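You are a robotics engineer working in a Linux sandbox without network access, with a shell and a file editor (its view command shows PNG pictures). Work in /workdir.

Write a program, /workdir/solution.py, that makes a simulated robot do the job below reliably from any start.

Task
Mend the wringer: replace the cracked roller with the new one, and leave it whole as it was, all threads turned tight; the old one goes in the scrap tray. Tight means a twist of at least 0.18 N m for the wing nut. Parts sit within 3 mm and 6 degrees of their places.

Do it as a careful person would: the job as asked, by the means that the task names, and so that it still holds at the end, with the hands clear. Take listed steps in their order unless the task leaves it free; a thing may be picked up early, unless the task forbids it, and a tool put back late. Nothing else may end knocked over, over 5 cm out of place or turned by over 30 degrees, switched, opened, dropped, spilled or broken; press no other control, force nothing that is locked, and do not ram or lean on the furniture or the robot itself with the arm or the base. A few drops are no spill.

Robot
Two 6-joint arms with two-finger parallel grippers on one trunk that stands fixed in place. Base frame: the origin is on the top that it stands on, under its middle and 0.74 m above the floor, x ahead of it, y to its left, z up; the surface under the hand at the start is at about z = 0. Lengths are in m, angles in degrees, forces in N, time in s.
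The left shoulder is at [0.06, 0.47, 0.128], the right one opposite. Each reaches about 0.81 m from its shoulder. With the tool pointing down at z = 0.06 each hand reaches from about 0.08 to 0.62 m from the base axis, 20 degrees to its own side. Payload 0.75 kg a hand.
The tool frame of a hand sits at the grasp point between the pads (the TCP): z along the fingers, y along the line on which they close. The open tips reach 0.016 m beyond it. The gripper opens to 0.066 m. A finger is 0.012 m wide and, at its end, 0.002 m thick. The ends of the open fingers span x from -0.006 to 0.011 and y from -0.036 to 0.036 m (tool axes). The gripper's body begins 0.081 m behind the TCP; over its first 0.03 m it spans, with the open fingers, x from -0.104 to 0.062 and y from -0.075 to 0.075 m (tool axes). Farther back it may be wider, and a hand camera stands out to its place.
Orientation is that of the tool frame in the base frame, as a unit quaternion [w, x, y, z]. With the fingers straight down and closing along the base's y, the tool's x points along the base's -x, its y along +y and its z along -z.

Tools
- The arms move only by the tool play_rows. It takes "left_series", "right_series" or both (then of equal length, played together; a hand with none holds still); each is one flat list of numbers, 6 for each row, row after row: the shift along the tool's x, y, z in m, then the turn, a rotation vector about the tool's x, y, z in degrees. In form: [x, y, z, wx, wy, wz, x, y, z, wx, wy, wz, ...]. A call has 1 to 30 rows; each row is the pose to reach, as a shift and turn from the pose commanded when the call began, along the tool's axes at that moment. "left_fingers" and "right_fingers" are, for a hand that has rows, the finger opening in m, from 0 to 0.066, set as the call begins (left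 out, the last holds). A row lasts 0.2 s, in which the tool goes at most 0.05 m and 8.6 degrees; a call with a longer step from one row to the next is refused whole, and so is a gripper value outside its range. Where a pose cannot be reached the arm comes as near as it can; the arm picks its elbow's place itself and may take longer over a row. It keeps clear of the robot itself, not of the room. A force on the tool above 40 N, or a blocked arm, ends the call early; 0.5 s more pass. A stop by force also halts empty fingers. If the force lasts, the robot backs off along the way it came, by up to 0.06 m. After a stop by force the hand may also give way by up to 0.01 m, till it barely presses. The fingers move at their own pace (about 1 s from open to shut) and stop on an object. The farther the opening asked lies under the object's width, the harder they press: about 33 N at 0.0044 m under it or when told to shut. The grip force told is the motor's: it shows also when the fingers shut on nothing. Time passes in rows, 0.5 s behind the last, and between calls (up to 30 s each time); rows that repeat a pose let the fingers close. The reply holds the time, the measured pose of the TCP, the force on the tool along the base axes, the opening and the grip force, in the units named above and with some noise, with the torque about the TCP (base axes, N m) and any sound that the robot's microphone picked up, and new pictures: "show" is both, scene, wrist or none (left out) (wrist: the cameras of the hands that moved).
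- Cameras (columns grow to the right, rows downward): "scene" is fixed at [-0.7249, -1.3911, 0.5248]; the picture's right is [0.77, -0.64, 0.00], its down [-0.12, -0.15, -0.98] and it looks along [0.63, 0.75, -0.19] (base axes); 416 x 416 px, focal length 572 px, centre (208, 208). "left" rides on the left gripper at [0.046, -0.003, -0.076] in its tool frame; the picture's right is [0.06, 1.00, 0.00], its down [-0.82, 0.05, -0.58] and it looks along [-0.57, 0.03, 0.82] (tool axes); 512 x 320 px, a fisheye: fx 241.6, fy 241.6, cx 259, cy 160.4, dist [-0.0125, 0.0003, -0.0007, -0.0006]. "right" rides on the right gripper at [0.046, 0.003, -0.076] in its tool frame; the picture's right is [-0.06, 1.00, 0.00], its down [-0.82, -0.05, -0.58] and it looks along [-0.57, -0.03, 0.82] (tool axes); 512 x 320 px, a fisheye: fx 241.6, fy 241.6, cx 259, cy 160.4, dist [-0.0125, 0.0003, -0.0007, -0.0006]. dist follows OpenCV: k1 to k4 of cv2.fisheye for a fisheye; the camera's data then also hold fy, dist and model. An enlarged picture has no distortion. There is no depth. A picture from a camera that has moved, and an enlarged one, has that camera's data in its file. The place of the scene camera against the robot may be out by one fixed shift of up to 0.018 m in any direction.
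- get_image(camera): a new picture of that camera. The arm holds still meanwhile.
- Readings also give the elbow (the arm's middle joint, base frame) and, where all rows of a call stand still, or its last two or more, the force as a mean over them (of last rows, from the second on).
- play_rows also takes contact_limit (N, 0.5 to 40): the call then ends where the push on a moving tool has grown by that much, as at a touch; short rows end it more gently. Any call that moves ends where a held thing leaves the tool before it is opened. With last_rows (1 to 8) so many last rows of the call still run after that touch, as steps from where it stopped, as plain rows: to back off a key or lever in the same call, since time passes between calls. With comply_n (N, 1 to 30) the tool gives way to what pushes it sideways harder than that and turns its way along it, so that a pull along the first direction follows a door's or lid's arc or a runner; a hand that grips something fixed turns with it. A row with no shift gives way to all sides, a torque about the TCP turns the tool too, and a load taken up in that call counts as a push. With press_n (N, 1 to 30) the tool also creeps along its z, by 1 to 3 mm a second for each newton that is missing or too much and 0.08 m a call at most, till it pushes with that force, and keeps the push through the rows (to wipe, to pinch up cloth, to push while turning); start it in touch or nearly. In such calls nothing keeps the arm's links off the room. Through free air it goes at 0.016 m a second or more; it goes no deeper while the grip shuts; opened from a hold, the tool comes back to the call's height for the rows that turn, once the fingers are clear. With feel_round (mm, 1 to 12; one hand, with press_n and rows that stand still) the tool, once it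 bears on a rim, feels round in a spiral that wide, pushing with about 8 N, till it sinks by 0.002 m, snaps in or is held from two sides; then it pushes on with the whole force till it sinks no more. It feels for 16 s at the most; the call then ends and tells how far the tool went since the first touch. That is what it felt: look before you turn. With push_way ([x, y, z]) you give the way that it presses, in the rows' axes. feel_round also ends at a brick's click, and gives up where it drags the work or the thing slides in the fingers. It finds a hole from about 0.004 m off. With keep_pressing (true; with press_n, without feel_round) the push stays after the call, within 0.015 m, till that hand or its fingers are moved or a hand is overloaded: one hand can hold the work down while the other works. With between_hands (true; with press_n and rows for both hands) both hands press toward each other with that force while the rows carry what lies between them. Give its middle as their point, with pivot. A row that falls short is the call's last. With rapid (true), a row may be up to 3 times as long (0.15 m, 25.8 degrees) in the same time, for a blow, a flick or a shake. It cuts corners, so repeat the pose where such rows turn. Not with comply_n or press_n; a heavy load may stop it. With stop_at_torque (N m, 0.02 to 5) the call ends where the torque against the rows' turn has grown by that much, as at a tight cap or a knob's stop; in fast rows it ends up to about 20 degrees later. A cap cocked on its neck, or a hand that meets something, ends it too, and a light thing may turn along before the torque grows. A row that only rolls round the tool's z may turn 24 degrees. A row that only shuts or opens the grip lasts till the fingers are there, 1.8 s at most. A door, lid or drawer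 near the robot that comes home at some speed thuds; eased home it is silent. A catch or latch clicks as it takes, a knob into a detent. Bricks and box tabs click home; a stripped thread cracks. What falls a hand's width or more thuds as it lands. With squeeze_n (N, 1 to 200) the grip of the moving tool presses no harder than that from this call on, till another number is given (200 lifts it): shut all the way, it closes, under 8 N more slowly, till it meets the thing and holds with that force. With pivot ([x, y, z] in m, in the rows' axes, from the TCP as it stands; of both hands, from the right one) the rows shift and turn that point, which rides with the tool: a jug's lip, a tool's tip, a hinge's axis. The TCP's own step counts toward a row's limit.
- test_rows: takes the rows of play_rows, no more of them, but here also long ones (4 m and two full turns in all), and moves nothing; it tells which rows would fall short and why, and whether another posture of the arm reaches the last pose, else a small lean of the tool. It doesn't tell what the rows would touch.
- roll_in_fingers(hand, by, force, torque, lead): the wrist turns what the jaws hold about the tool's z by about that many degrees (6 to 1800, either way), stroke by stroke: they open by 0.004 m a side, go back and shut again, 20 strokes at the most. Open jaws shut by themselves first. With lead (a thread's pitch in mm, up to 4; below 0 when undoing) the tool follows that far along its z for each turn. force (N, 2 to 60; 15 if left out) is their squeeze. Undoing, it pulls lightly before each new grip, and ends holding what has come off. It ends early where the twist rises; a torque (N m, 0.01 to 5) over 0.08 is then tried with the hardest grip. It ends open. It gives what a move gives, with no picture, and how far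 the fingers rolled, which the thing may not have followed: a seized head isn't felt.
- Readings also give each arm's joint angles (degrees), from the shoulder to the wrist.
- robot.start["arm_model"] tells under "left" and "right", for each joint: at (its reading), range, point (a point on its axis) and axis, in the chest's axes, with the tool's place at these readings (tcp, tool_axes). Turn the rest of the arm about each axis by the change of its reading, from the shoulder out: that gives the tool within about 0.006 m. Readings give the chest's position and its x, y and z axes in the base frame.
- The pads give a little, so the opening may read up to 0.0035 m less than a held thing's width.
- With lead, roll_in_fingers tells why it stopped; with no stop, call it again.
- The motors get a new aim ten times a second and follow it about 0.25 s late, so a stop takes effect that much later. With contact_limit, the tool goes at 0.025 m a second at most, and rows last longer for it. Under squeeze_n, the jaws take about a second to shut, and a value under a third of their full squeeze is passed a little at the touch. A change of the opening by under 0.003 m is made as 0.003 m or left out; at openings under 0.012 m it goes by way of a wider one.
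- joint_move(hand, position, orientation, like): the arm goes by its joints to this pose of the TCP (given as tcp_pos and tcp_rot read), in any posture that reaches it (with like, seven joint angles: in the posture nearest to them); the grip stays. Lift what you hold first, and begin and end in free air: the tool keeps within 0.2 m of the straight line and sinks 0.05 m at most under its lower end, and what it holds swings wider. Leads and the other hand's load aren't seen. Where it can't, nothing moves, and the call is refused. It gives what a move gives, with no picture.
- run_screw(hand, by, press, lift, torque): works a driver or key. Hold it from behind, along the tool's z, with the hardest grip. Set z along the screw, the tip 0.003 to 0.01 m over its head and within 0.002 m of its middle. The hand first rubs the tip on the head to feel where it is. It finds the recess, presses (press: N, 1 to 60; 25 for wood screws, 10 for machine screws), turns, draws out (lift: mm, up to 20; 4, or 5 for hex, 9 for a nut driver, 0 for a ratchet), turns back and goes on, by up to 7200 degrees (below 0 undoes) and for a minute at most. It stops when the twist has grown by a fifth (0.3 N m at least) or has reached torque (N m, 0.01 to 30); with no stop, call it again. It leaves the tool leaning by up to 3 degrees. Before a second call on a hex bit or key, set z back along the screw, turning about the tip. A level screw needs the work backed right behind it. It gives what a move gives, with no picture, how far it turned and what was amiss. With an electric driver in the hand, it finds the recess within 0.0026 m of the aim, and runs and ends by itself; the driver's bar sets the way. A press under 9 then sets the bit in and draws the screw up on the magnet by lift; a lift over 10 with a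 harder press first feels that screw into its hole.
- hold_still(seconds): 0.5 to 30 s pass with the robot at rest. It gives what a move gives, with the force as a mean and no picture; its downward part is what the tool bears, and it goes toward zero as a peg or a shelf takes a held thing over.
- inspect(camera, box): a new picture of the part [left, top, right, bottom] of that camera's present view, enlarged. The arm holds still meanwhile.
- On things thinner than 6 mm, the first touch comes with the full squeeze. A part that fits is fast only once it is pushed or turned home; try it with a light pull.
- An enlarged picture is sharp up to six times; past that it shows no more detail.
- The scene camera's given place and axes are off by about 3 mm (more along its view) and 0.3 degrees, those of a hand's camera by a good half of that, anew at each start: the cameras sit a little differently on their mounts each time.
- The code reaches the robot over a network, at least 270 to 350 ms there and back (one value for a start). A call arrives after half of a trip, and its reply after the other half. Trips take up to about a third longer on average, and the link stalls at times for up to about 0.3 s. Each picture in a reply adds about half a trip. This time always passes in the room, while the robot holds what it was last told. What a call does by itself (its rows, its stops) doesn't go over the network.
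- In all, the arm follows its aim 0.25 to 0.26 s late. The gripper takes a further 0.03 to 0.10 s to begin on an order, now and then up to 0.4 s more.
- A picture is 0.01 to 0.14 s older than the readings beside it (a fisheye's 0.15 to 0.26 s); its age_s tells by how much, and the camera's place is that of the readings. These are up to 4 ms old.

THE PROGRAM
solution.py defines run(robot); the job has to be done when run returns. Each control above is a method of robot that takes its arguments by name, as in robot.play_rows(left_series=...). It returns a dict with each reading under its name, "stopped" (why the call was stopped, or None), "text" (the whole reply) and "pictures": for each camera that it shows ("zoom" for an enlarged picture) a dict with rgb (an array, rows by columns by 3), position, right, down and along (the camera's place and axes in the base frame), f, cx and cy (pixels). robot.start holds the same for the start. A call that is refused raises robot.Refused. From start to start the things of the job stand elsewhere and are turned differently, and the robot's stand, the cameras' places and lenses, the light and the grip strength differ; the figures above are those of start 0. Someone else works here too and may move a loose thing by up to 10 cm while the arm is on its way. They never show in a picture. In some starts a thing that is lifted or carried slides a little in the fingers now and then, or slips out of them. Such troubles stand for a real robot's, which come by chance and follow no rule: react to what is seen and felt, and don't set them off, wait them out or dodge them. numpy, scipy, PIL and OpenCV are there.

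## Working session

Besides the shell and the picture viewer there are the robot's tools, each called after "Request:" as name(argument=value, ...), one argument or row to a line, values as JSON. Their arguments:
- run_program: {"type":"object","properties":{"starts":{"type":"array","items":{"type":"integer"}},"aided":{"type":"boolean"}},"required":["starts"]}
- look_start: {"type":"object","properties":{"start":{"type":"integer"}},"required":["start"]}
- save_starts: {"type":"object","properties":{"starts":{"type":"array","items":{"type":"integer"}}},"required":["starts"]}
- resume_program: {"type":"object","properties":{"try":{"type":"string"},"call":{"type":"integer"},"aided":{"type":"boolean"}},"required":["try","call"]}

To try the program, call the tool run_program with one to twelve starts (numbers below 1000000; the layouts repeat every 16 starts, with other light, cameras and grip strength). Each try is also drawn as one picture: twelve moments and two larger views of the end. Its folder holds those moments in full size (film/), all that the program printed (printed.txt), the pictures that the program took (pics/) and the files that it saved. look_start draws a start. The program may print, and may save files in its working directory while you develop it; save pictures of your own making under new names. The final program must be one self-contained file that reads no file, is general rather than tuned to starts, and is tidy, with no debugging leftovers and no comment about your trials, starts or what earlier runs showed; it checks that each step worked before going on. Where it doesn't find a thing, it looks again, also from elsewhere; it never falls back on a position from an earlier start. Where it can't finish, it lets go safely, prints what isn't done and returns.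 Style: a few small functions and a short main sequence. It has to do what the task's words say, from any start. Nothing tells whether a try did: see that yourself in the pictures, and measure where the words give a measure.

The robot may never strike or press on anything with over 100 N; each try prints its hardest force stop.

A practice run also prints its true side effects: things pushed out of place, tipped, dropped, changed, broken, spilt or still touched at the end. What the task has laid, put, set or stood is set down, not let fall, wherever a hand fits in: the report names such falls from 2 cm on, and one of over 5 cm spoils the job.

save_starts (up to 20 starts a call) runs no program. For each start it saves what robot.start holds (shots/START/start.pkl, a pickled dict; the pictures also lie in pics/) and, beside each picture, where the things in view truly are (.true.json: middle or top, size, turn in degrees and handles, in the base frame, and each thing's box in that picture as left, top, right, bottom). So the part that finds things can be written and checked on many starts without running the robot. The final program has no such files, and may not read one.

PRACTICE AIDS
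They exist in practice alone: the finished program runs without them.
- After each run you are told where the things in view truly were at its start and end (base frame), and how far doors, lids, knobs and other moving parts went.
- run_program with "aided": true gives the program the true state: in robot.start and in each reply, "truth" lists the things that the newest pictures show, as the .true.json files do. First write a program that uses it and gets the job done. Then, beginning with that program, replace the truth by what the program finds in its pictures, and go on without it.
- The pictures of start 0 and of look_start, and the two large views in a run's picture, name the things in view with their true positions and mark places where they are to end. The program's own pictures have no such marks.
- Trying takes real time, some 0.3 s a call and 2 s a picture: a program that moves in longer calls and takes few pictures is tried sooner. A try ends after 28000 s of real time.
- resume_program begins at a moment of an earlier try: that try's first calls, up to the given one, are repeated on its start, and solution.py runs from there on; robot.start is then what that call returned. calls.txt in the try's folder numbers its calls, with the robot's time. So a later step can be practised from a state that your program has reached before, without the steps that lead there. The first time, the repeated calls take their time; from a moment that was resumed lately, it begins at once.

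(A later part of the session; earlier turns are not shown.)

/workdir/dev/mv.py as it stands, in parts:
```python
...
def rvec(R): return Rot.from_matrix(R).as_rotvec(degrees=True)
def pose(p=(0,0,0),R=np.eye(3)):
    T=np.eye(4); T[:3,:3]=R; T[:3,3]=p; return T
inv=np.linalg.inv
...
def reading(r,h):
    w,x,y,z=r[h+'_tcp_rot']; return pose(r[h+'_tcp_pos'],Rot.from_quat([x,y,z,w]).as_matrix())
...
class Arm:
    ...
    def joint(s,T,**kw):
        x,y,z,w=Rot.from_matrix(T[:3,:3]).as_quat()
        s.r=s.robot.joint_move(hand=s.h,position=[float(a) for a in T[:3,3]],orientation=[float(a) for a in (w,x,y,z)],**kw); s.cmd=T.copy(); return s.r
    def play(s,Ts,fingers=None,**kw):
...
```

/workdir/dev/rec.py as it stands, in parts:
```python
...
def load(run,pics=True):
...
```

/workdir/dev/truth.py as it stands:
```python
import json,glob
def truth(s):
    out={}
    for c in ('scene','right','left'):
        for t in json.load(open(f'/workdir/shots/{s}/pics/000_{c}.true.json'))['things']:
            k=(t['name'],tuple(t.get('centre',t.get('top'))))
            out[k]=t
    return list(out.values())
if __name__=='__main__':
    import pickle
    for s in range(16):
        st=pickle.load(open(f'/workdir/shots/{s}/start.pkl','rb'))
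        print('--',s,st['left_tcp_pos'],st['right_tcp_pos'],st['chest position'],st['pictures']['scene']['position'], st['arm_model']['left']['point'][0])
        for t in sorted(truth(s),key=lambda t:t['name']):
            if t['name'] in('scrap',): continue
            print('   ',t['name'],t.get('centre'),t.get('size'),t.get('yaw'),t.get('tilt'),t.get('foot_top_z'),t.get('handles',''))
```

```bash
cd /workdir; cat > dev/vis.py <<'E'
import numpy as np, cv2
from scipy.spatial import ConvexHull
from scipy import ndimage
from mv import *
def apply(T,P): return np.asarray(P)@T[:3,:3].T+T[:3,3]
class View:
    def __init__(s,pic):
        s.rgb=pic['rgb']; s.f=np.array([pic['f'],pic.get('fy',pic['f'])]); s.c=np.array([pic['cx'],pic['cy']])-0.5
        s.k=pic['dist'] if pic.get('model')=='fisheye' else None
        U,_,Vt=np.linalg.svd(np.c_[pic['right'],pic['down'],pic['along']]); s.T0=pose(pic['position'],U@Vt); s.T=s.T0.copy()
        s.img=np.log(cv2.GaussianBlur(s.rgb.astype(np.float32),(0,0),0.7)+12)
    def pix(s,Q):
        if s.k is None: return s.c+s.f*Q[...,:2]/np.maximum(Q[...,2:],1e-4)
        r=np.maximum(np.linalg.norm(Q[...,:2],axis=-1,keepdims=True),1e-9); th=np.arctan2(r,Q[...,2:]); t=np.minimum(th,1.4)**2
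        return s.c+s.f*Q[...,:2]/r*th*(1+t*(s.k[0]+t*(s.k[1]+t*(s.k[2]+t*s.k[3]))))
    def project(s,P,T=None): return s.pix(apply(inv(s.T if T is None else T),P))
    def rays(s,u):
        m=(np.asarray(u,float)-s.c)/s.f
        if s.k is None: d=np.concatenate([m,np.ones_like(m[...,:1])],-1)
        else:
            r=np.maximum(np.linalg.norm(m,axis=-1,keepdims=True),1e-9); th=r.copy()
            for _ in range(4):
                t=th*th; th=r/(1+t*(s.k[0]+t*(s.k[1]+t*(s.k[2]+t*s.k[3]))))
            d=np.concatenate([m/r*np.sin(th),np.cos(th)],-1)
        return d/np.linalg.norm(d,axis=-1,keepdims=True)@s.T[:3,:3].T
    def on_level(s,u,z):
        d=s.rays(u); return s.T[:3,3]+d*(z-s.T[2,3])/d[...,2:]
    def inside(s,u,m=3):
        h,w=s.rgb.shape[:2]; ok=(u[...,0]>m)&(u[...,0]<w-1-m)&(u[...,1]>m)&(u[...,1]<h-1-m)
        return ok&(np.linalg.norm(u-s.c,axis=-1)<250) if s.k is not None else ok
    def at(s,im,u):
        sh=u.shape[:-1]; u=u.reshape(-1,2).astype(np.float32); n=len(u); u=np.pad(u,((0,-n%1000),(0,0))).reshape(-1,1000,2)
        if n==0: return np.zeros(sh+im.shape[2:])
        return cv2.remap(im,u,None,cv2.INTER_LINEAR,borderMode=cv2.BORDER_REPLICATE).reshape((-1,)+im.shape[2:])[:n].reshape(sh+im.shape[2:])
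class Solid:
    def __init__(s,colour,pts,name=''):
        s.colour=colour; s.name=name; s.pts=pts=np.asarray(pts,float)/1000; H=ConvexHull(pts); E=H.equations
        s.planes=np.unique(E.round(7)+0.0,axis=0); s.mid=pts.mean(0); s.rad=np.linalg.norm(pts-s.mid,axis=1).max()
        ed=[]
        for i,(sx,nb) in enumerate(zip(H.simplices,H.neighbors)):
            for k,j in enumerate(nb):
                if j>i and E[i,:3]@E[j,:3]<0.99999: a,b=np.delete(sx,k); ed.append(np.r_[pts[a],pts[b],E[i,:3],E[j,:3]])
        s.edges=np.array(ed).reshape(-1,4,3)
    def hit(s,o,d):
        t=np.full(len(d),np.inf); m=s.mid-o; near=np.where(m@m-(d@m)**2<s.rad**2)[0]
        den=d[near]@s.planes[:,:3].T; num=-(s.planes[:,:3]@o+s.planes[:,3]); q=num/np.where(np.abs(den)<1e-12,1e-12,den)
        t0=np.where(den<0,q,0).max(1); t1=np.where(den>=0,q,np.inf).min(1)
        t[near]=np.where((t0<t1)&(t0>0),t0,np.inf); return t
def box(colour,x,y,z,name=''): return Solid(colour,[(a,b,c) for a in x for b in y for c in z],name)
def lathe(colour,axis,at,profile,name='',n=24):
    a=np.arange(n)*2*np.pi/n; P=[]
    for h,r in profile:
        ring=np.c_[at[0]+r*np.cos(a),at[1]+r*np.sin(a)]; P.append(np.insert(ring,axis,h,axis=1))
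    return Solid(colour,np.vstack(P),name)
def prism(colour,axis,span,outline,name=''): return Solid(colour,[np.insert(np.array(p,float),axis,h) for h in span for p in outline],name)
def cast(scene,o,d):
    """scene: list of (solids, T). returns distance, solid"""
    best=np.full(len(d),np.inf); who=np.full(len(d),-1); k=0
    for solids,T in scene:
        Ti=inv(T); ol=apply(Ti,o); dl=d@T[:3,:3]
        for s in solids:
            t=s.hit(ol,dl); who[t<best]=k; best=np.minimum(best,t); k+=1
    return best,who
def outline(view,scene,item,gap=5,side=2.0):
    """visible edge samples of scene[item]: points (own frame), tangents, pixel normals, colours both sides"""
    solids,T=scene[item]; o=view.T[:3,3]; ol=apply(inv(T),o); P=[];D=[];I=[]
    first=sum(len(x[0]) for x in scene[:item])
    for i,s in enumerate(solids):
        a,b,n1,n2=s.edges.transpose(1,0,2); f1=((ol-a)*n1).sum(1)>0; f2=((ol-a)*n2).sum(1)>0
        use=(f1!=f2)|(f1&f2&((n1*n2).sum(1)<0.85)); a,b=a[use],b[use]
        L=np.linalg.norm(b-a,axis=1); dist=np.linalg.norm((a+b)/2-ol,axis=1)
        n=np.minimum(np.floor(L/dist*view.f[0]/gap+(np.arange(len(L))*0.618)%1),300).astype(int)
        e=np.repeat(np.arange(len(L)),n); t=(np.arange(n.sum())-np.repeat(np.cumsum(n)-n,n)+0.5)/n[e]
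        P.append(a[e]+(b-a)[e]*t[:,None]); D.append(((b-a)/L[:,None])[e]); I.append(np.full(len(e),first+i))
    P=np.vstack(P);D=np.vstack(D);I=np.concatenate(I); W=apply(T,P); u=view.project(W)
    k=view.inside(u)&((W-o)@view.T[:3,2]>0.01); P,D,I,W,u=P[k],D[k],I[k],W[k],u[k]
    tg=view.project(apply(T,P+1e-4*D))-u; N=np.c_[-tg[:,1],tg[:,0]]/np.maximum(np.linalg.norm(tg,axis=1,keepdims=True),1e-9)
    dist=np.linalg.norm(W-o,axis=1); n=len(P)
    t,who=cast(scene,o,np.vstack([(W-o)/dist[:,None],view.rays(u-side*N),view.rays(u+side*N)]))
    names=np.array([s.colour for x in scene for s in x[0]]+['table']); A,B=who[n:2*n],who[2*n:]
    k=(t[:n]>dist-0.0004)&((A==I)|(B==I))
    return dict(P=P[k],u=u[k],N=N[k],a=names[A[k]],b=names[B[k]],I=I[k]-first,same=(A==B)[k])
def draw(view,scene,scale=2,items=None,extra=None):
    im=cv2.resize(view.rgb[...,::-1],None,fx=scale,fy=scale,interpolation=cv2.INTER_CUBIC)
    for i in (range(len(scene)) if items is None else items):
        o=outline(view,scene,i,gap=3)
        for u,a,b in zip(o['u'],o['a'],o['b']):
            cv2.circle(im,tuple(np.round(((u+.5)*scale-.5)*8).astype(int).tolist()),6,(255,0,255) if a!=b else (0,255,255),-1,cv2.LINE_AA,3)
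    return im
E
cat > dev/model.py <<'E'
from vis import *
G=dict(bx=55,by=175,bz=8,br=1.5,ui=118.5,uo=142,fx=46,kx=26,kz=95,tx=22,tz=127,slot=12.5,rx=18,ri=143,ro=156,rz=125,pr=11,pt=9,boltx=40,bolty=95,boltr=8,
       lx0=-49.5,lx1=-31,ly=44,lr=23,ll=115,lz=56,wi=178,wo=186,wr=45,hz=88,hr=9,he=226,studz=182.5)
def frame(g=G):
    globals().update(g)
    S=[Solid('green',[(a*(bx-c),b*(by-c),z) for a in(1,-1) for b in(1,-1) for c,z in((0,0),(0,bz-br),(br,bz))],'base'),
       box('label',(lx0,lx1),(-ly,ly),(bz,bz+.3),'label'),
       lathe('cream',1,(0,lz),[(-ll,lr),(ll,lr)],'low'),
       lathe('green',1,(0,lz),[(-wi,wr-2),(-wi-2,wr),(-wo+2,wr),(-wo,wr-2)],'wheel',32)]
    for s in(1,-1):
        for f in(1,-1):
            S+=[prism('green',1,(s*ui,s*uo),[(f*x,z) for x,z in((slot,bz),(fx,bz),(kx,kz),(slot,kz))],'leg'),
                prism('green',1,(s*ui,s*uo),[(f*x,z) for x,z in((slot,kz),(kx,kz),(tx,tz),(slot+4,tz),(slot,tz-6))],'jaw'),
                lathe('steel',2,(f*boltx,s*bolty),[(bz,boltr),(bz+1,boltr)],'washer')]
        S+=[box('green',(-rx,rx),(s*ri,s*ro),(bz,rz),'rib'),box('green',(-slot,slot),(s*ui,s*uo),(bz,kz),'seat'),
            lathe('green',2,(0,s*160),[(bz,pr),(127,pr),(157,pt)],'post'),lathe('steel',2,(0,s*160),[(157,4),(studz-1,4),(studz,3)],'stud')]
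    return S
HANDLE=[lathe('wood',1,(0,88),[(-186,7),(-212,9),(-226,6)],'handle')]
BAR=[box('wood',(-17,17),(-180,180),(-8,8),'bar')]
NUT=[lathe('brass',2,(0,0),[(0,9),(9,9)],'hub')]+[prism('brass',0,(-2,2),[(s*y,z) for y,z in((7,1),(15,3),(23,13),(22,22),(17,22),(7,9))],'wing') for s in(1,-1)]
def roller(c): return [lathe(c,1,(0,0),[(-115,23),(115,23)],'body'),lathe('steel',1,(0,0),[(-139.5,6),(139.5,6)],'axle')]
BEARING=[box('brown',(-12,12),(-10,10),(0,27),'block'),lathe('steel',2,(0,0),[(27,8),(52,8)],'spring')]
def fingers(w):
    return [Solid('finger',[(x,s*(w*500+y),z) for x,y,z in((-6,0,16),(6,0,16),(-6,2,16),(6,2,16),(-30,0,-60),(14,0,-60),(-30,32,-60),(14,32,-60))]) for s in(1,-1)]
def whole(W=np.eye(4),g=G):
    return [(frame(g),W),(BAR,W@pose([0,0,.165])),(NUT,W@pose([0,.16,.173])),(NUT,W@pose([0,-.16,.173])),(roller('cracked'),W@pose([0,0,.102])),
            (BEARING,W@pose([0,.1315,.104])),(BEARING,W@pose([0,-.1315,.104])),(HANDLE,W)]
E
cat > dev/t1.py <<'E'
from model import *
from rec import load
L=load('004')
sc=whole(pose([.31,-.06,0]))
ims=[]
for e in L:
    if e['name']=='play_rows': last=e['r']
    if e['name']=='get_image' and e['kw']['camera']=='right':
        v=View(e['r']['pictures']['right'])
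        ims.append(draw(v,sc+[(fingers(last['right_grip_width']),reading(last,'right'))],scale=1.5))
ims=[ims[i] for i in (0,3,5,7,10,13)]
cv2.imwrite('/workdir/dev/m.png',np.vstack([np.hstack(ims[k:k+2]) for k in (0,2,4)]))
E
cd dev; time python3 t1.py
```

```text
real	0m2.166s
user	0m2.819s
sys	0m0.245s
```

View /workdir/dev/m.png

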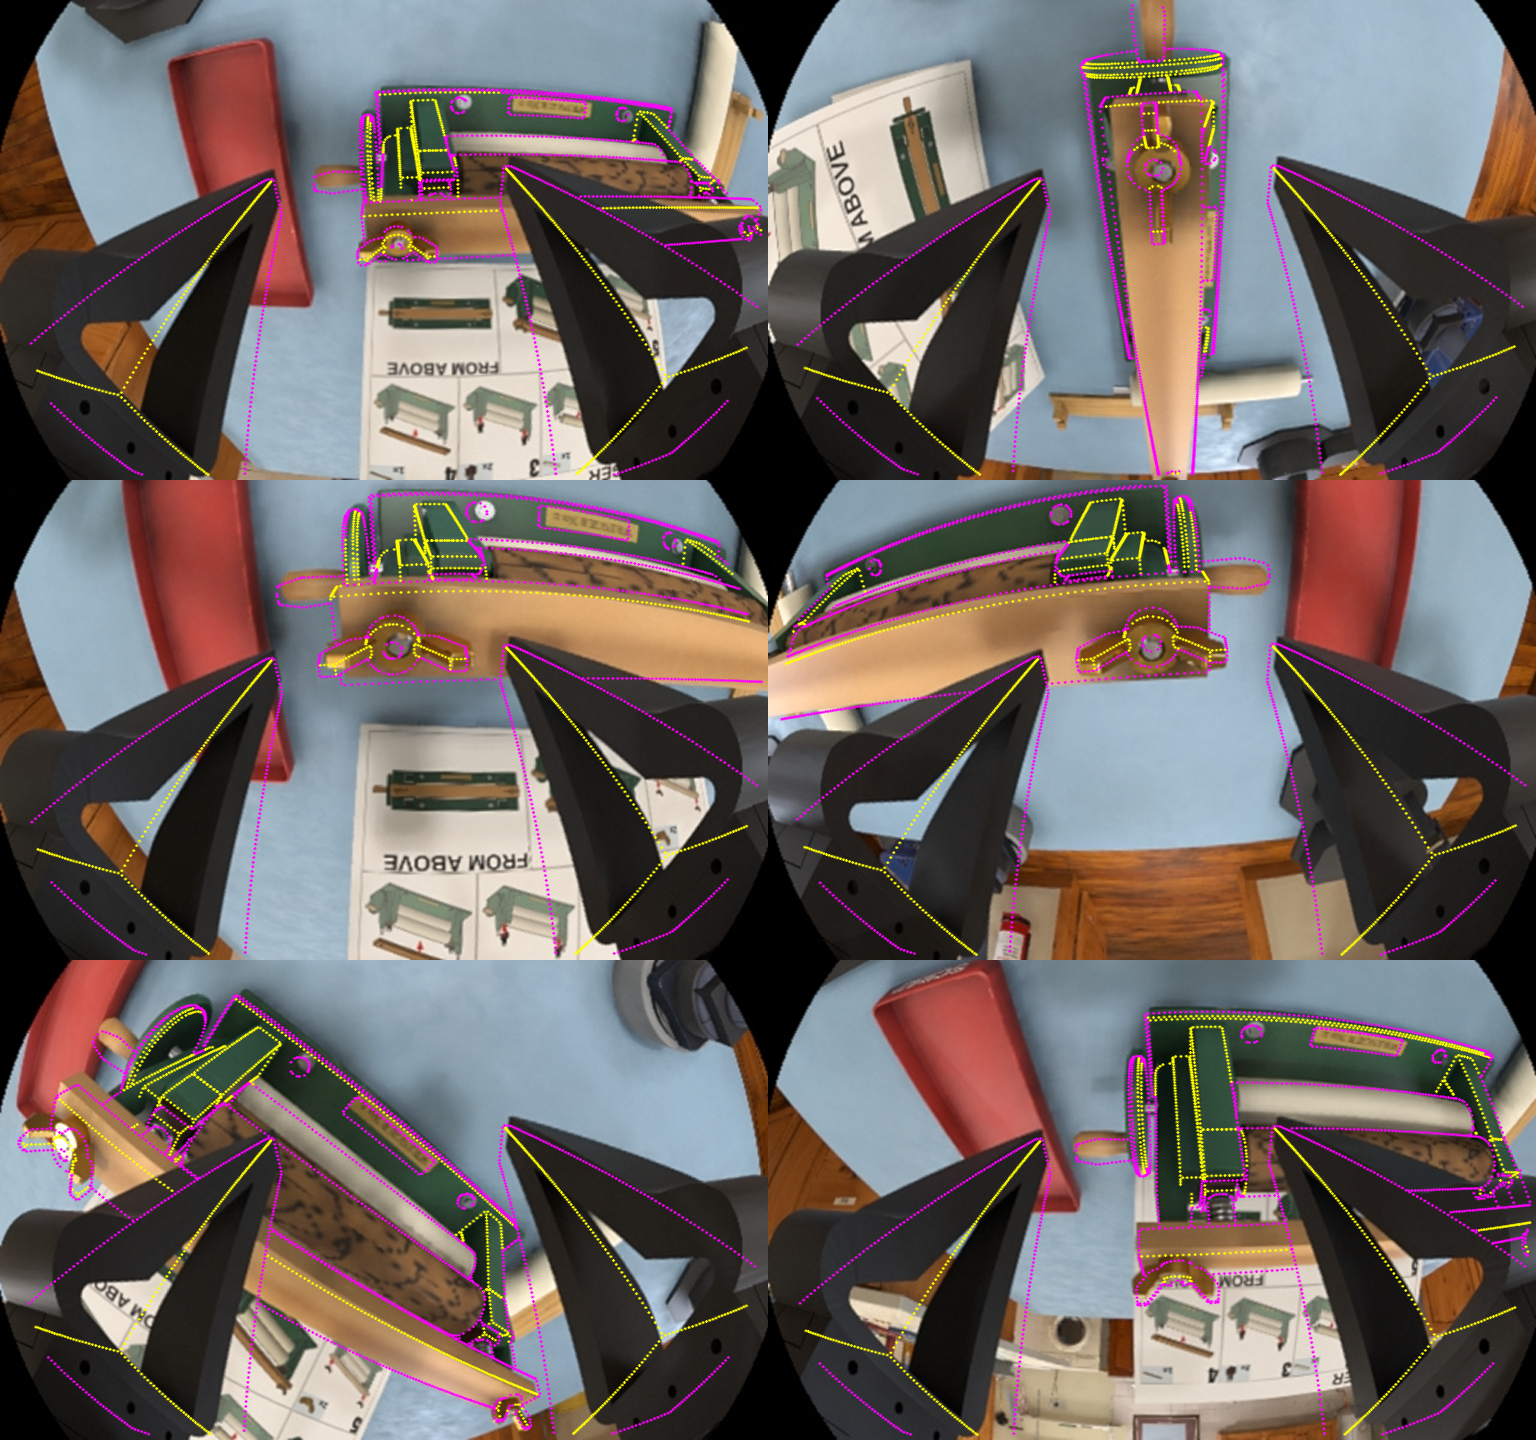

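```bash
cd /workdir/dev; cat > t2.py <<'E'
from model import *
from truth import truth
import pickle,collections
np.set_printoptions(precision=2,suppress=True,linewidth=160)
def fingers(w):
    return [Solid('finger',[(x,s*(w*500+y),z) for x,y,z in((-6,0,16),(6,0,16),(-6,2,16),(6,2,16),(-12,0,-60),(24,0,-60),(-12,34,-60),(24,34,-60))]) for s in(1,-1)]
D=collections.defaultdict(list)
for s in range(16):
    st=pickle.load(open(f'../shots/{s}/start.pkl','rb')); T={t['name']:t for t in truth(s)}
    c=T['pressure bar']['centre']
    for h in('left','right'):
        v=View(st['pictures'][h]); sc=whole(pose([c[0],c[1],0]))+[(fingers(.066),reading(st,h))]
        t=T['scrap tray']; sc.append(([box('red',(-160,160),(-50,50),(0,25))],pose(t['centre'][:2]+[0])))
        t=T['new roller']; sc.append((roller('new'),pose(t['centre'],rot([0,0,t['yaw']+90]))))
        t=T['roller cradle']; sc.append(([box('cradle',(-145,145),(-30,30),(0,8))],pose(t['centre'][:2]+[0],rot([0,0,t['yaw']]))))
        u=np.stack(np.meshgrid(np.arange(512),np.arange(320)),-1).reshape(-1,2)
        t,who=cast(sc,v.T[:3,3],v.rays(u)); names=np.array([x.colour for y in sc for x in y[0]]+['table'])[who].reshape(320,512)
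        X=v.on_level(u,0).reshape(320,512,3)
        for n in set(names.ravel()):
            m=(names==n)&v.inside(u).reshape(320,512)
            if n=='table': m&=(X[...,0]<.36)&(X[...,0]>.1)&(np.abs(X[...,1])<.5)
            m=cv2.erode(m.astype(np.uint8),np.ones((5,5) if n in('brass','label','cream','brown') else (9,9)))>0
            if m.sum()>15:
                p=np.median(v.img[m],0); D[n].append([p[0]-p[1],p[2]-p[1],p[1]])
for n,a in D.items():
    a=np.array(a); print(n,len(a),np.median(a,0),np.percentile(a,10,0),np.percentile(a,90,0))
E
python3 t2.py
```

```text
table 32 [-0.13  0.07  5.09] [-0.17  0.02  4.99] [-0.09  0.11  5.33]
wood 23 [ 0.26 -0.38  4.98] [ 0.19 -0.45  4.78] [ 0.29 -0.32  5.11]
brass 22 [ 0.27 -0.46  4.7 ] [ 0.2  -0.61  4.54] [ 0.31 -0.35  4.92]
red 24 [ 0.81 -0.11  4.28] [ 0.74 -0.16  4.12] [ 0.87 -0.08  4.43]
new 28 [ 0.04 -0.13  5.33] [-0.07 -0.19  5.06] [ 0.1  -0.04  5.48]
cracked 19 [ 0.28 -0.35  4.62] [ 0.18 -0.4   4.47] [ 0.3  -0.27  5.17]
cream 13 [ 0.06 -0.23  4.73] [-0.15 -0.36  4.45] [ 0.27 -0.12  5.28]
finger 32 [ 0.04 -0.05  3.88] [ 0.01 -0.11  3.69] [ 0.1  -0.01  4.07]
label 21 [ 0.06 -0.35  4.84] [-0.18 -0.5   4.62] [ 0.18 -0.13  5.06]
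green 32 [-0.27 -0.19  4.54] [-0.33 -0.24  4.32] [-0.14 -0.15  4.81]
cradle 29 [ 0.22 -0.43  5.02] [-0.02 -0.48  4.72] [ 0.26 -0.08  5.25]
```

```bash
cd /workdir/dev; cat >> vis.py <<'E'
# log colours as (red-green, blue-green, green)
COL=dict(table=(-.13,.07,5.1),wood=(.26,-.38,5.0),brass=(.27,-.62,4.7),red=(.81,-.11,4.3),cream=(.04,-.13,5.3),cracked=(.28,-.35,4.6),finger=(.04,-.05,3.8),
         label=(.15,-.5,4.95),green=(-.27,-.19,4.3),steel=(0,-.02,4.9),brown=(.25,-.1,3.9),hole=(.25,-.35,4.3))
TO=np.array([[1,0,0],[-1,-1,1],[0,1,0]],np.float32); WT=np.array([1,1,.25])
def match(view,o,win):
    s=np.arange(-win-2.5,win+2.6,0.5); u=o['u'][:,None]+s[:,None]*o['N'][:,None]
    tg=o['N'][:,None,::-1]*[1,-1]
    F=sum(view.at(view.img,u+k*tg) for k in(-1,0,1))/3; raw=np.exp(F); F=F@TO*WT
    ca=np.array([COL[x] for x in o['a']]).reshape(-1,3)*WT; cb=np.array([COL[x] for x in o['b']]).reshape(-1,3)*WT
    e=cb-ca; same=o['a']==o['b']; e[same]=[0,0,1]; e/=np.linalg.norm(e,axis=1,keepdims=True)
    g=((F[:,7:-3]-F[:,3:-7])*e[:,None]).sum(2); g[same]=np.abs(g[same])
    off=np.minimum(np.linalg.norm(F[:,:-10]-ca[:,None],axis=2),.5)**2+np.minimum(np.linalg.norm(F[:,10:]-cb[:,None],axis=2),.5)**2
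    sc=g*np.exp(-off/.15); s=s[5:-5]
    k=np.argmax(sc*np.exp(-.5*(s/win)**2),1); i=np.arange(len(k)); w=np.clip(sc[i,k]/.06,0,1)*(k>0)*(k<len(s)-1)
    j=k[:,None]+5+np.arange(-4,5); R=raw[i[:,None],j]; d=R[:,-1]-R[:,0]
    G=np.maximum((np.diff(R,axis=1)*d[:,None]).sum(2),0); G=np.maximum(G-.4*G.max(1,keepdims=True),0)+1e-9
    return s[k]+(G*np.arange(-3.5,4)).sum(1)/G.sum(1)*.5, w*np.where(same,.5,1)
def twist(x,about=np.zeros(3)):
    R=rot(x[3:]); return pose(about-R@about+np.asarray(x[:3])/1000,R)
def solve(fun,x,w,sig,scale):
    """robust Gauss-Newton with a prior of zero"""
    J=np.array([(fun(x+1e-2*e)-fun(x-1e-2*e))/2e-2 for e in np.eye(len(x))]).T; r0=fun(x); d=np.zeros(len(x)); Pr=np.diag(1/np.asarray(sig,float)**2)
    for c in (3,2,1.5,1,1,1):
        r=r0+J@d; k=w/(1+(r/scale/c)**2)**2/scale**2/8; H=J.T@(J*k[:,None])+Pr
        d=-np.linalg.solve(H,J.T@(k*r0)+Pr@x)
    return x+d,H,r0+J@d
def fit_camera(view,scene,items,sig=(5,5,5,3,3,3),wins=(10,7,4,2.5,2)):
    T0=view.T.copy(); x=np.zeros(6); about=T0[:3,3]+0.09*T0[:3,2]
    for win in wins:
        O=[outline(view,scene,i) for i in items]; P=np.vstack([apply(scene[i][1],o['P']) for i,o in zip(items,O)])
        o={k:np.concatenate([a[k] for a in O]) for k in O[0]}; d,w=match(view,o,win); U=o['u']+d[:,None]*o['N']
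        x,H,r=solve(lambda x:((view.project(P,twist(x,about)@T0)-U)*o['N']).sum(1),x,w,sig,max(win/4,.6))
        view.T=twist(x,about)@T0
    c=o['a']!=o['b']
    return dict(x=x,H=H,good=((np.abs(r)<1)*(w>.3))[c].mean() if c.any() else 0,n=c.sum(),med=np.median(np.abs(r[w>.3])) if (w>.3).any() else 9,o=o,r=r,w=w,P=P)
E
python3 - <<'E'
import re
s=open('model.py').read()
s=s.replace("((-6,0,16),(6,0,16),(-6,2,16),(6,2,16),(-30,0,-60),(14,0,-60),(-30,32,-60),(14,32,-60))","((-6,0,16),(6,0,16),(-6,2,16),(6,2,16),(-8,0,-55),(22,0,-55),(-8,34,-55),(22,34,-55))")
open('model.py','w').write(s)
E
cat > t1.py <<'E'
from model import *
from rec import load
import pickle
np.set_printoptions(precision=2,suppress=True,linewidth=160)
L=load('004')
sc=whole(pose([.31,-.06,0]))
ims=[];out=[]
for e in L:
    if e['name']=='play_rows': last=e['r']
    if e['name']=='get_image':
        h=e['kw']['camera']; v=View(e['r']['pictures'][h]); T=reading(last,h)
        s=sc+[(fingers(last[h+'_grip_width']),T)]
        f=fit_camera(v,s,range(8)); Tt=v.T@inv(v.T0)@T; s[-1]=(s[-1][0],Tt)
        print(e['n'],h[0],(Tt[:3,3]-T[:3,3])*1000,rvec(Tt[:3,:3]@T[:3,:3].T),'%.2f %d %.2f'%(f['good'],f['n'],f['med']),np.array(last[h+'_joint angles'])[[0,1,3,4,5,6]].round())
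        ims.append(draw(v,s,scale=1.5))
ims=[ims[i] for i in (0,3,5,10,19,24)]
cv2.imwrite('/workdir/dev/m.png',np.vstack([np.hstack(ims[k:k+2]) for k in (0,2,4)]))
E
time python3 t1.py
```

```text
3 r [ 2.85 -2.   -1.17] [-0.73 -0.64  1.48] 0.73 554 0.34 [ 56. -10.  91.  -0.  99.  56.]
6 r [ 2.93 -1.18 -0.51] [-0.68 -0.65  1.42] 0.74 537 0.27 [ 56. -10.  92.   0.  99.  11.]
9 r [ 2.58  0.42 -3.01] [-0.45 -0.46  1.38] 0.84 448 0.31 [ 38.  -8.  90.  -0.  99. -52.]
12 r [ 2.56 -0.5  -1.65] [-0.47 -0.48  1.6 ] 0.88 513 0.29 [ 45.  -1.  93.  -0.  88. -45.]
15 r [ 2.68 -1.84 -0.73] [-0.36 -0.63  1.76] 0.67 343 0.57 [45. -1. 93. -0. 88. -0.]
18 r [ 1.88 -1.84 -0.59] [-0.86 -0.56  1.58] 0.75 522 0.28 [45. -1. 93.  0. 88. 45.]
21 r [ 2.26 -0.16 -0.77] [-0.24 -0.29  1.49] 0.72 334 0.50 [ 45.  -1.  93.  -0.  88. -90.]
24 r [ 1.9   0.21 -0.04] [-0.61 -0.09  1.49] 0.82 518 0.28 [  45.   -1.   93.   -0.   88. -134.]
27 r [ 2.64 -0.24 -1.68] [-0.45 -0.48  1.6 ] 0.88 508 0.31 [ 45.  -0.  93.  -0.  88. -45.]
30 r [ 2.81 -0.29 -0.91] [-0.51 -0.54  1.53] 0.91 426 0.24 [ 55.  16.  72.  -0.  94. -35.]
33 r [ 2.96 -0.37 -0.15] [-0.67 -0.69  1.46] 0.71 759 0.34 [67.  7. 84.  0. 90. 22.]
36 r [ 4.26 -1.43 -0.36] [-0.44  0.32  1.83] 0.56 450 0.40 [ 63.  -9. 122.   0.  68.  43.]
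39 r [ 1.35 -1.05 -0.71] [-0.89 -0.87  1.42] 0.63 581 0.38 [ 62. -35. 150. -10.  42.  23.]
42 r [ 2.83 -0.45  1.65] [-1.05 -0.54  1.22] 0.66 555 0.42 [ 79. -19. 120. -25.  77.  84.]
45 r [ 0.92  0.25 -2.58] [-0.88 -0.65  1.52] 0.73 491 0.35 [  9. -33. 126.  24.  80. -74.]
49 r [ 0.34 -1.28 -0.05] [-1.2  -0.14  1.09] 0.57 147 0.32 [ 14. -29. 104.   0. 106.  -6.]
51 r [ 0.53 -1.2   0.13] [-1.18 -0.2   1.22] 0.65 173 0.31 [ 14. -29. 104.   0. 106.  -6.]
53 r [ 0.89 -1.62 -0.15] [-1.12 -0.23  1.3 ] 0.63 261 0.27 [ 14. -29. 104.   0. 106.  -5.]
55 r [ 0.73 -1.14 -0.19] [-1.15 -0.27  1.28] 0.75 346 0.26 [ 14. -29. 104.   0. 106.  -5.]
76 l [-0.5   1.59  0.76] [-0.32  0.04 -0.72] 0.76 499 0.36 [ 65.  11.  67.   0. 103.  65.]
79 l [-0.17  1.2   0.8 ] [-0.17  0.2  -0.59] 0.80 466 0.28 [ 65.  11.  67.   0. 103.  21.]
82 l [ 0.79  1.42 -1.04] [-0.29  0.32 -0.57] 0.88 455 0.32 [ 51.  10.  69.   0. 103. -39.]
85 l [0.84 1.79 0.1 ] [-0.22  0.33 -0.6 ] 0.88 519 0.32 [ 56.  18.  69.   0.  95. -34.]
88 l [-0.4   1.59  1.65] [-0.34  0.05 -0.58] 0.70 327 0.39 [56. 18. 69.  0. 95. 11.]
91 l [-0.93  0.92  1.95] [-0.28 -0.08 -0.69] 0.82 481 0.29 [56. 18. 68.  0. 94. 55.]
94 l [1.73 1.4  1.12] [-0.15  0.49 -0.49] 0.71 321 0.37 [ 56.  18.  68.  -0.  95. -78.]
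97 l [2.03 0.57 1.57] [ 0.15  0.41 -0.56] 0.82 455 0.28 [  56.   18.   68.    0.   95. -124.]
100 l [0.83 1.6  0.18] [-0.2   0.34 -0.57] 0.88 525 0.27 [ 56.  18.  68.   0.  94. -34.]
103 l [1.04 1.9  0.78] [-0.04  0.27 -0.61] 0.85 454 0.27 [ 62.  48.  17.   0. 116. -28.]
106 l [-0.23  1.64  1.08] [-0.11  0.2  -0.52] 0.68 728 0.38 [ 72.  32.  48.   0. 102.  27.]
109 l [-0.31  0.65  0.94] [-0.17  0.71 -0.06] 0.55 293 0.47 [ 71.   9. 101.   0.  71.  50.]
112 l [-0.18  1.98 -0.07] [ 0.05  0.03 -0.3 ] 0.61 499 0.44 [ 74. -12. 133. -19.  38.  42.]
115 l [-1.27  1.41  0.51] [ 0.07  0.13 -0.53] 0.71 463 0.44 [ 82.   2.  99. -25.  79.  87.]
118 l [0.1  2.1  0.66] [-0.25 -0.01 -0.6 ] 0.75 445 0.30 [ 37. -24. 120.  18.  68. -47.]
122 l [0.01 0.17 0.12] [-0.45  0.44 -0.5 ] 0.65 89 0.30 [ 12. -29. 105.   0. 106.  -8.]
124 l [0.01 0.2  0.18] [-0.46  0.27 -0.59] 0.41 152 0.32 [ 12. -29. 105.   0. 106.  -8.]
126 l [0.06 1.02 0.32] [-0.48  0.11 -0.75] 0.78 227 0.30 [ 12. -29. 105.   0. 106.  -8.]
128 l [-0.3   1.28  0.03] [-0.53  0.01 -0.76] 0.78 299 0.36 [ 12. -29. 105.   0. 106.  -8.]
real	0m10.302s
user	0m10.693s
sys	0m0.320s
```

View /workdir/dev/m.png

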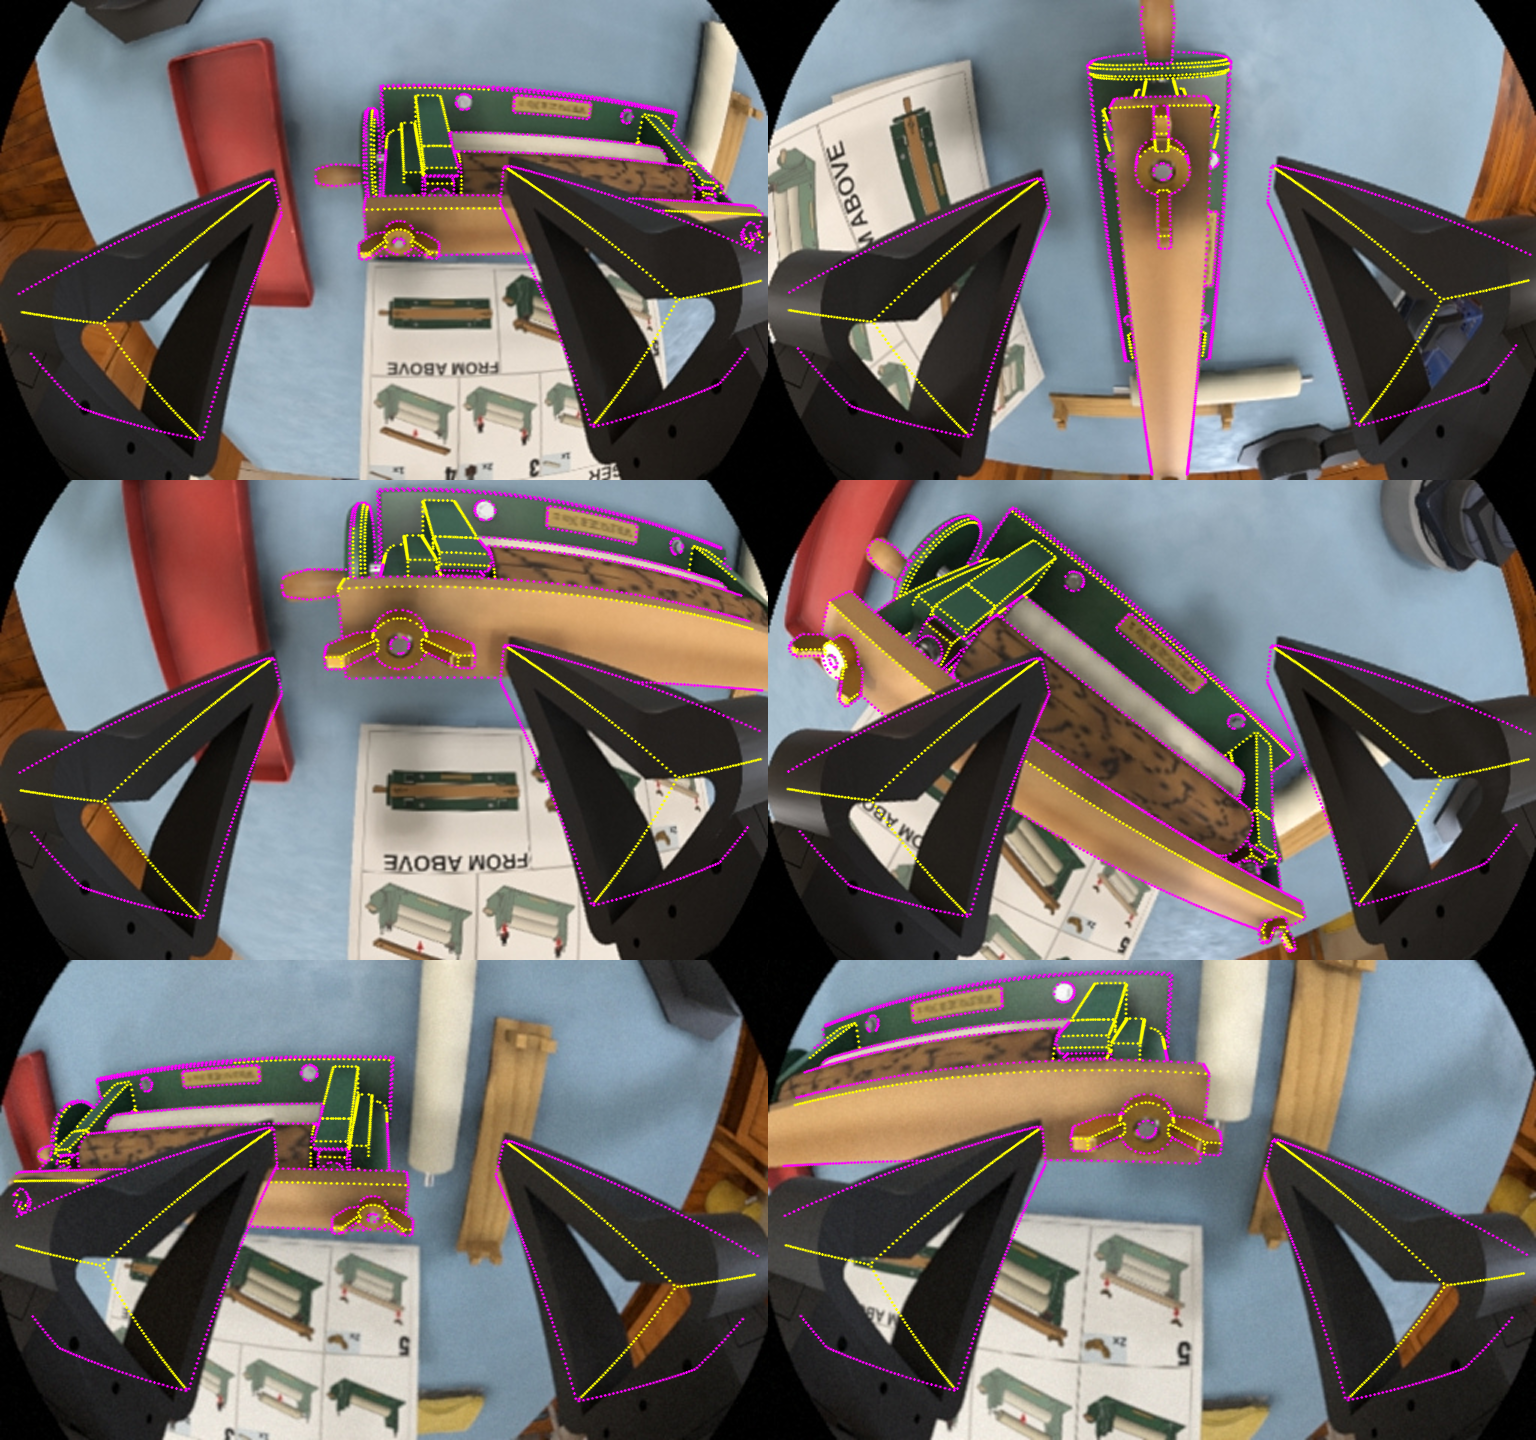

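```bash
cd /workdir/dev; cat > t3.py <<'E'
from model import *
from truth import truth
import pickle
np.set_printoptions(precision=1,suppress=True,linewidth=160)
for s in range(16):
    st=pickle.load(open(f'../shots/{s}/start.pkl','rb')); T={t['name']:t for t in truth(s)}
    c=T['pressure bar']['centre']; line=f'{s:2d} '
    for h in('left','right'):
        v=View(st['pictures'][h]); R=reading(st,h); sc=whole(pose([c[0],c[1],0]))+[(fingers(.066),R)]
        try: f=fit_camera(v,sc,range(8),wins=(16,12,8,6,4,2.5,2))
        except Exception as e: line+=' fail'; continue
        Tt=v.T@inv(v.T0)@R
        line+=f"| {h[0]} {(Tt[:3,3]-R[:3,3])*1000} {rvec(Tt[:3,:3]@R[:3,:3].T)} {f['good']:.2f} {f['n']} mount {(inv(R)@v.T0)[:3,3]*1000} f{v.f[0]:.0f}"
    print(line)
E
python3 t3.py 2>&1 | cut -c1-220
cat > refine.py <<'E'
from model import *
from rec import load
import sys
np.set_printoptions(precision=2,suppress=True,linewidth=160)
def refine(views,build,g,keys,rounds=3):
    """views: list of (View,kind). build(g,kind)->scene, items"""
    for it in range(rounds):
        A=np.zeros((len(keys),)*2); b=np.zeros(len(keys)); meds=[]
        for v,kind in views:
            sc,items=build(g,kind); z=v.k is None
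            fit_camera(v,sc,items,sig=(20,20,20,5,5,5),wins=(6,3) if z else (2.5,2)); win=(5 if z else 2.5)
            for i in items:
                o=outline(v,sc,i,gap=6)
                if not len(o['P']): continue
                d,w=match(v,o,win); solids,T=sc[i]; about=v.T[:3,3]+.09*v.T[:3,2]
                # barycentric dependence of each sample on the parameters: nearest edge endpoints
                J=np.zeros((len(d),len(keys)))
                for si in np.unique(o['I']):
                    S=solids[si]; m=np.where(o['I']==si)[0]; a,e=S.edges[:,0],S.edges[:,1]
                    t=np.clip(((o['P'][m,None]-a)*(e-a)).sum(2)/((e-a)**2).sum(1),0,1); k=np.linalg.norm(a+t[...,None]*(e-a)-o['P'][m,None],axis=2).argmin(1); t=t[np.arange(len(m)),k]
                    ia=np.linalg.norm(S.pts[None]-a[k][:,None],axis=2).argmin(1); ie=np.linalg.norm(S.pts[None]-e[k][:,None],axis=2).argmin(1)
                    for j,key in enumerate(keys):
                        s2=pert(build,g,key,kind)[i]; P2=s2[0][si].pts
                        Q=apply(s2[1],P2[ia]*(1-t[:,None])+P2[ie]*t[:,None])
                        J[m,j]=((v.project(Q)-o['u'][m])*o['N'][m]).sum(1)/.1
                W=apply(T,o['P']); Jc=np.array([((v.project(W,twist(1e-2*e,about)@v.T)-o['u'])*o['N']).sum(1)/1e-2 for e in np.eye(6)]).T
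                k=w/(1+(d/(1.5 if z else .8))**2)**2*(.3 if z else 1); v.acc=getattr(v,'acc',[])+[(J,Jc,k,d)]
            J,Jc,k,d=[np.concatenate(x) for x in zip(*v.acc)]; v.acc=[]
            Hc=np.linalg.inv(Jc.T@(Jc*k[:,None])+np.eye(6)*.01); B=J.T@(Jc*k[:,None])
            A+=J.T@(J*k[:,None])-B@Hc@B.T; b+=J.T@(k*d)-B@Hc@(Jc.T@(k*d)); meds.append(np.median(np.abs(d[k>.01])))
        dx=np.linalg.solve(A+np.eye(len(keys))*.5,b)*1.3; g=dict(g)
        for key,x in zip(keys,dx): g[key]=round(g[key]+x,2)
        print('med',np.mean(meds).round(3),{k:float(g[k]) for k in keys},flush=True); CACHE.clear()
    print('sd',dict(zip(keys,np.sqrt(np.diag(np.linalg.inv(A+np.eye(len(keys))*.01))).round(2).tolist())))
    return g
CACHE={}
def pert(build,g,key,kind):
    k=(key,str(kind) if not isinstance(kind,dict) else kind['id'])
    if k not in CACHE: CACHE[k]=build({**g,key:g[key]+.1},kind)[0]
    return CACHE[k]
if __name__=='__main__':
    L=load('004'); views=[]; W=pose([.31,-.06,0]); memo={}
    def build(g,kind):
        k=str(g)
        if k not in memo: memo[k]=whole(W,g)
        return memo[k]+[(fingers(.066),kind['T'])],range(7)
    for e in L:
        if e['name']=='play_rows': last=e['r']
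        if e['name']=='get_image':
            h=e['kw']['camera']; v=View(e['r']['pictures'][h]); T=reading(last,h); ok=last[h+'_grip_width']>.06
            fit_camera(v,build(G,dict(T=T))[0],range(8)); kind=dict(id=0,T=v.T@inv(v.T0)@T)
            if ok: views.append((v,kind))
        if e['name']=='inspect' and ok:
            z=View(e['r']['pictures']['zoom']); z.T=v.T.copy(); views.append((z,kind))
    keys=[k for k in G if k not in('hz','hr','he','slot','br')]
    g=refine(views,build,G,keys,4)
E
time python3 refine.py
```

```text
 0 | l [1.6 1.3 3.3] [ 1.2 -2.3 -1.8] 0.80 491 mount [ 46.   -3.1 -75.7] f242| r [0.8 0.1 2.7] [-1.5 -0.9  2. ] 0.78 536 mount [ 46.    2.8 -76. ] f242
 1 | l [-1.3  0.6  0.5] [-0.6  0.  -0.6] 0.81 134 mount [ 47.1  -3.1 -75.6] f242| r [ 2.2 -0.8 -0.5] [-0.7 -0.6  1.1] 0.78 537 mount [ 46.3   2.1 -76.1] f242
 2 | l [-0.5 -0.3  0.2] [-0.3  0.2  1. ] 0.63 71 mount [ 46.6  -3.3 -75.6] f242| r [-4.5  1.1 -0.5] [ 2.6  2.  -0.8] 0.79 545 mount [ 46.8   2.3 -76.3] f242
 3 | l [-0.4  0.1 -0.2] [0.6 0.1 0.2] 0.72 57 mount [ 45.9  -3.2 -75.7] f242| r [ 0.9  1.3 -2.4] [ 0.1 -1.9 -4.1] 0.82 514 mount [ 46.    2.7 -76. ] f242
 4 | l [ 0.7 -2.7  2.4] [-1.  -0.7  5.5] 0.76 398 mount [ 46.5  -3.  -75.4] f242| r [ 1.   1.1 -0.8] [-1.2 -0.8  2.7] 0.86 146 mount [ 46.5   2.2 -76.2] f242
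 5 | l [-2.5 -0.9 -1. ] [-0.6 -1.4  1.2] 0.79 510 mount [ 45.8  -2.4 -75.7] f242| r [-0.4 -3.  -1.1] [-0.1  1.1 -3.7] 0.79 522 mount [ 46.2   3.  -76.1] f242
 6 | l [-1.9 -0.2 -0.2] [-1.5 -0.1 -3.6] 0.75 178 mount [ 47.   -3.4 -75.3] f242| r [-0.   1.7  0.2] [ 0.1 -1.4 -2.5] 0.77 511 mount [ 46.    2.3 -76.1] f242
 7 | l [0.7 1.8 0.8] [ 1.8 -1.5 -1.5] 0.77 492 mount [ 46.3  -3.5 -75.5] f242| r [ 0.1 -2.1  1.3] [ 0.   0.2 -4.1] 0.82 526 mount [ 46.1   2.6 -76.3] f242
 8 | l [-4.4  1.2  2.9] [-3.2  2.3 -1.8] 0.77 477 mount [ 46.7  -2.5 -75.6] f242| r [-0.1  0.2 -1.8] [0.7 0.1 3.5] 0.80 554 mount [ 46.7   2.7 -76.1] f242
 9 | l [-1.6  0.5 -0.1] [ 1.3  0.6 -2.1] 0.70 110 mount [ 45.9  -3.4 -75.4] f242| r [-3.   1.5 -0.6] [ 2.7  0.6 -0.6] 0.75 530 mount [ 46.2   2.9 -76.1] f242
10 | l [0.2 1.3 1.2] [ 0.9 -2.1 -0.2] 0.79 487 mount [ 46.3  -3.  -75.8] f242| r [-2.   1.6  2.5] [ 0.4 -2.1  0.3] 0.79 542 mount [ 46.2   2.8 -76.3] f242
11 | l [-0.9 -1.9  0.3] [-4.2 -1.3 -1.1] 0.86 125 mount [ 45.8  -3.2 -75.7] f242| r [ 3.3  1.3 -0.1] [-0.9 -2.5  0.1] 0.84 511 mount [ 46.1   3.  -76.1] f242
12 | l [ 0.6  0.  -0. ] [-0.2 -1.4  0.1] 0.31 106 mount [ 47.   -2.3 -75.7] f242| r [ 1.3  5.7 -1.4] [-0.9 -4.  -2.1] 0.79 432 mount [ 47.    3.  -76.2] f242
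13 | l [-0.7 -1.3  0.6] [-1.1 -1.2  1.4] 0.80 115 mount [ 46.5  -2.2 -75.8] f242| r [-3.4  1.   2.7] [ 2.7  0.4 -2.8] 0.76 548 mount [ 46.4   2.8 -75.8] f242
14 | l [ 0.4 -1.   3.4] [-1.8  0.8 -0.6] 0.76 513 mount [ 47.4  -2.6 -75.6] f242| r [-0.2  1.3 -0.6] [ 1.8  1.6 -0.4] 0.83 205 mount [ 46.8   2.7 -76.2] f242
15 | l [-2.4  1.1  0.2] [-0.1  1.4 -3.2] 0.88 341 mount [ 46.1  -2.5 -75.5] f242| r [-0.7  1.4  0.6] [3.5 0.7 0.6] 0.85 67 mount [ 46.4   2.9 -76. ] f242
med 0.439 {'bx': 55.04, 'by': 175.18, 'bz': 7.15, 'ui': 118.13, 'uo': 142.06, 'fx': 46.06, 'kx': 25.95, 'kz': 95.93, 'tx': 22.08, 'tz': 127.18, 'rx': 18.68, 'ri': 143.08, 'ro': 156.3, 'rz': 125.46, 'pr': 11.22, 'pt': 7.86, 'boltx': 40.14, 'bolty': 94.97, 'boltr': 7.49, 'lx0': -49.31, 'lx1': -32.94, 'ly': 44.98, 'lr': 23.26, 'll': 114.54, 'lz': 55.53, 'wi': 178.48, 'wo': 186.71, 'wr': 45.0, 'studz': 183.13}
med 0.361 {'bx': 55.06, 'by': 175.28, 'bz': 6.84, 'ui': 118.09, 'uo': 142.08, 'fx': 46.1, 'kx': 25.88, 'kz': 96.44, 'tx': 22.11, 'tz': 127.37, 'rx': 19.62, 'ri': 143.03, 'ro': 156.55, 'rz': 125.94, 'pr': 11.28, 'pt': 7.66, 'boltx': 40.18, 'bolty': 95.02, 'boltr': 7.48, 'lx0': -49.27, 'lx1': -32.8, 'ly': 44.99, 'lr': 23.23, 'll': 114.1, 'lz': 55.35, 'wi': 178.67, 'wo': 187.41, 'wr': 44.93, 'studz': 183.38}
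med 0.357 {'bx': 55.07, 'by': 175.36, 'bz': 6.66, 'ui': 118.1, 'uo': 142.12, 'fx': 46.11, 'kx': 25.87, 'kz': 96.54, 'tx': 22.13, 'tz': 127.5, 'rx': 20.0, 'ri': 142.57, 'ro': 156.64, 'rz': 125.96, 'pr': 11.31, 'pt': 7.59, 'boltx': 40.17, 'bolty': 95.04, 'boltr': 7.5, 'lx0': -49.25, 'lx1': -32.75, 'ly': 44.98, 'lr': 23.23, 'll': 113.69, 'lz': 55.31, 'wi': 178.81, 'wo': 188.2, 'wr': 44.89, 'studz': 183.45}
med 0.336 {'bx': 55.08, 'by': 175.38, 'bz': 6.6, 'ui': 118.12, 'uo': 142.15, 'fx': 46.11, 'kx': 25.87, 'kz': 96.58, 'tx': 22.13, 'tz': 127.59, 'rx': 19.99, 'ri': 142.28, 'ro': 156.65, 'rz': 125.99, 'pr': 11.32, 'pt': 7.57, 'boltx': 40.15, 'bolty': 95.07, 'boltr': 7.5, 'lx0': -49.24, 'lx1': -32.73, 'ly': 44.98, 'lr': 23.22, 'll': 113.48, 'lz': 55.28, 'wi': 178.88, 'wo': 188.69, 'wr': 44.85, 'studz': 183.49}
sd {'bx': 0.04, 'by': 0.07, 'bz': 0.1, 'ui': 0.06, 'uo': 0.06, 'fx': 0.08, 'kx': 0.08, 'kz': 0.25, 'tx': 0.08, 'tz': 0.13, 'rx': 0.06, 'ri': 0.09, 'ro': 0.08, 'rz': 0.21, 'pr': 0.05, 'pt': 0.26, 'boltx': 0.07, 'bolty': 0.08, 'boltr': 0.05, 'lx0': 0.06, 'lx1': 0.09, 'ly': 0.1, 'lr': 0.06, 'll': 0.16, 'lz': 0.13, 'wi': 0.07, 'wo': 0.07, 'wr': 0.08, 'studz': 0.1}
real	0m42.118s
user	0m56.275s
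sys	0m0.450s
```

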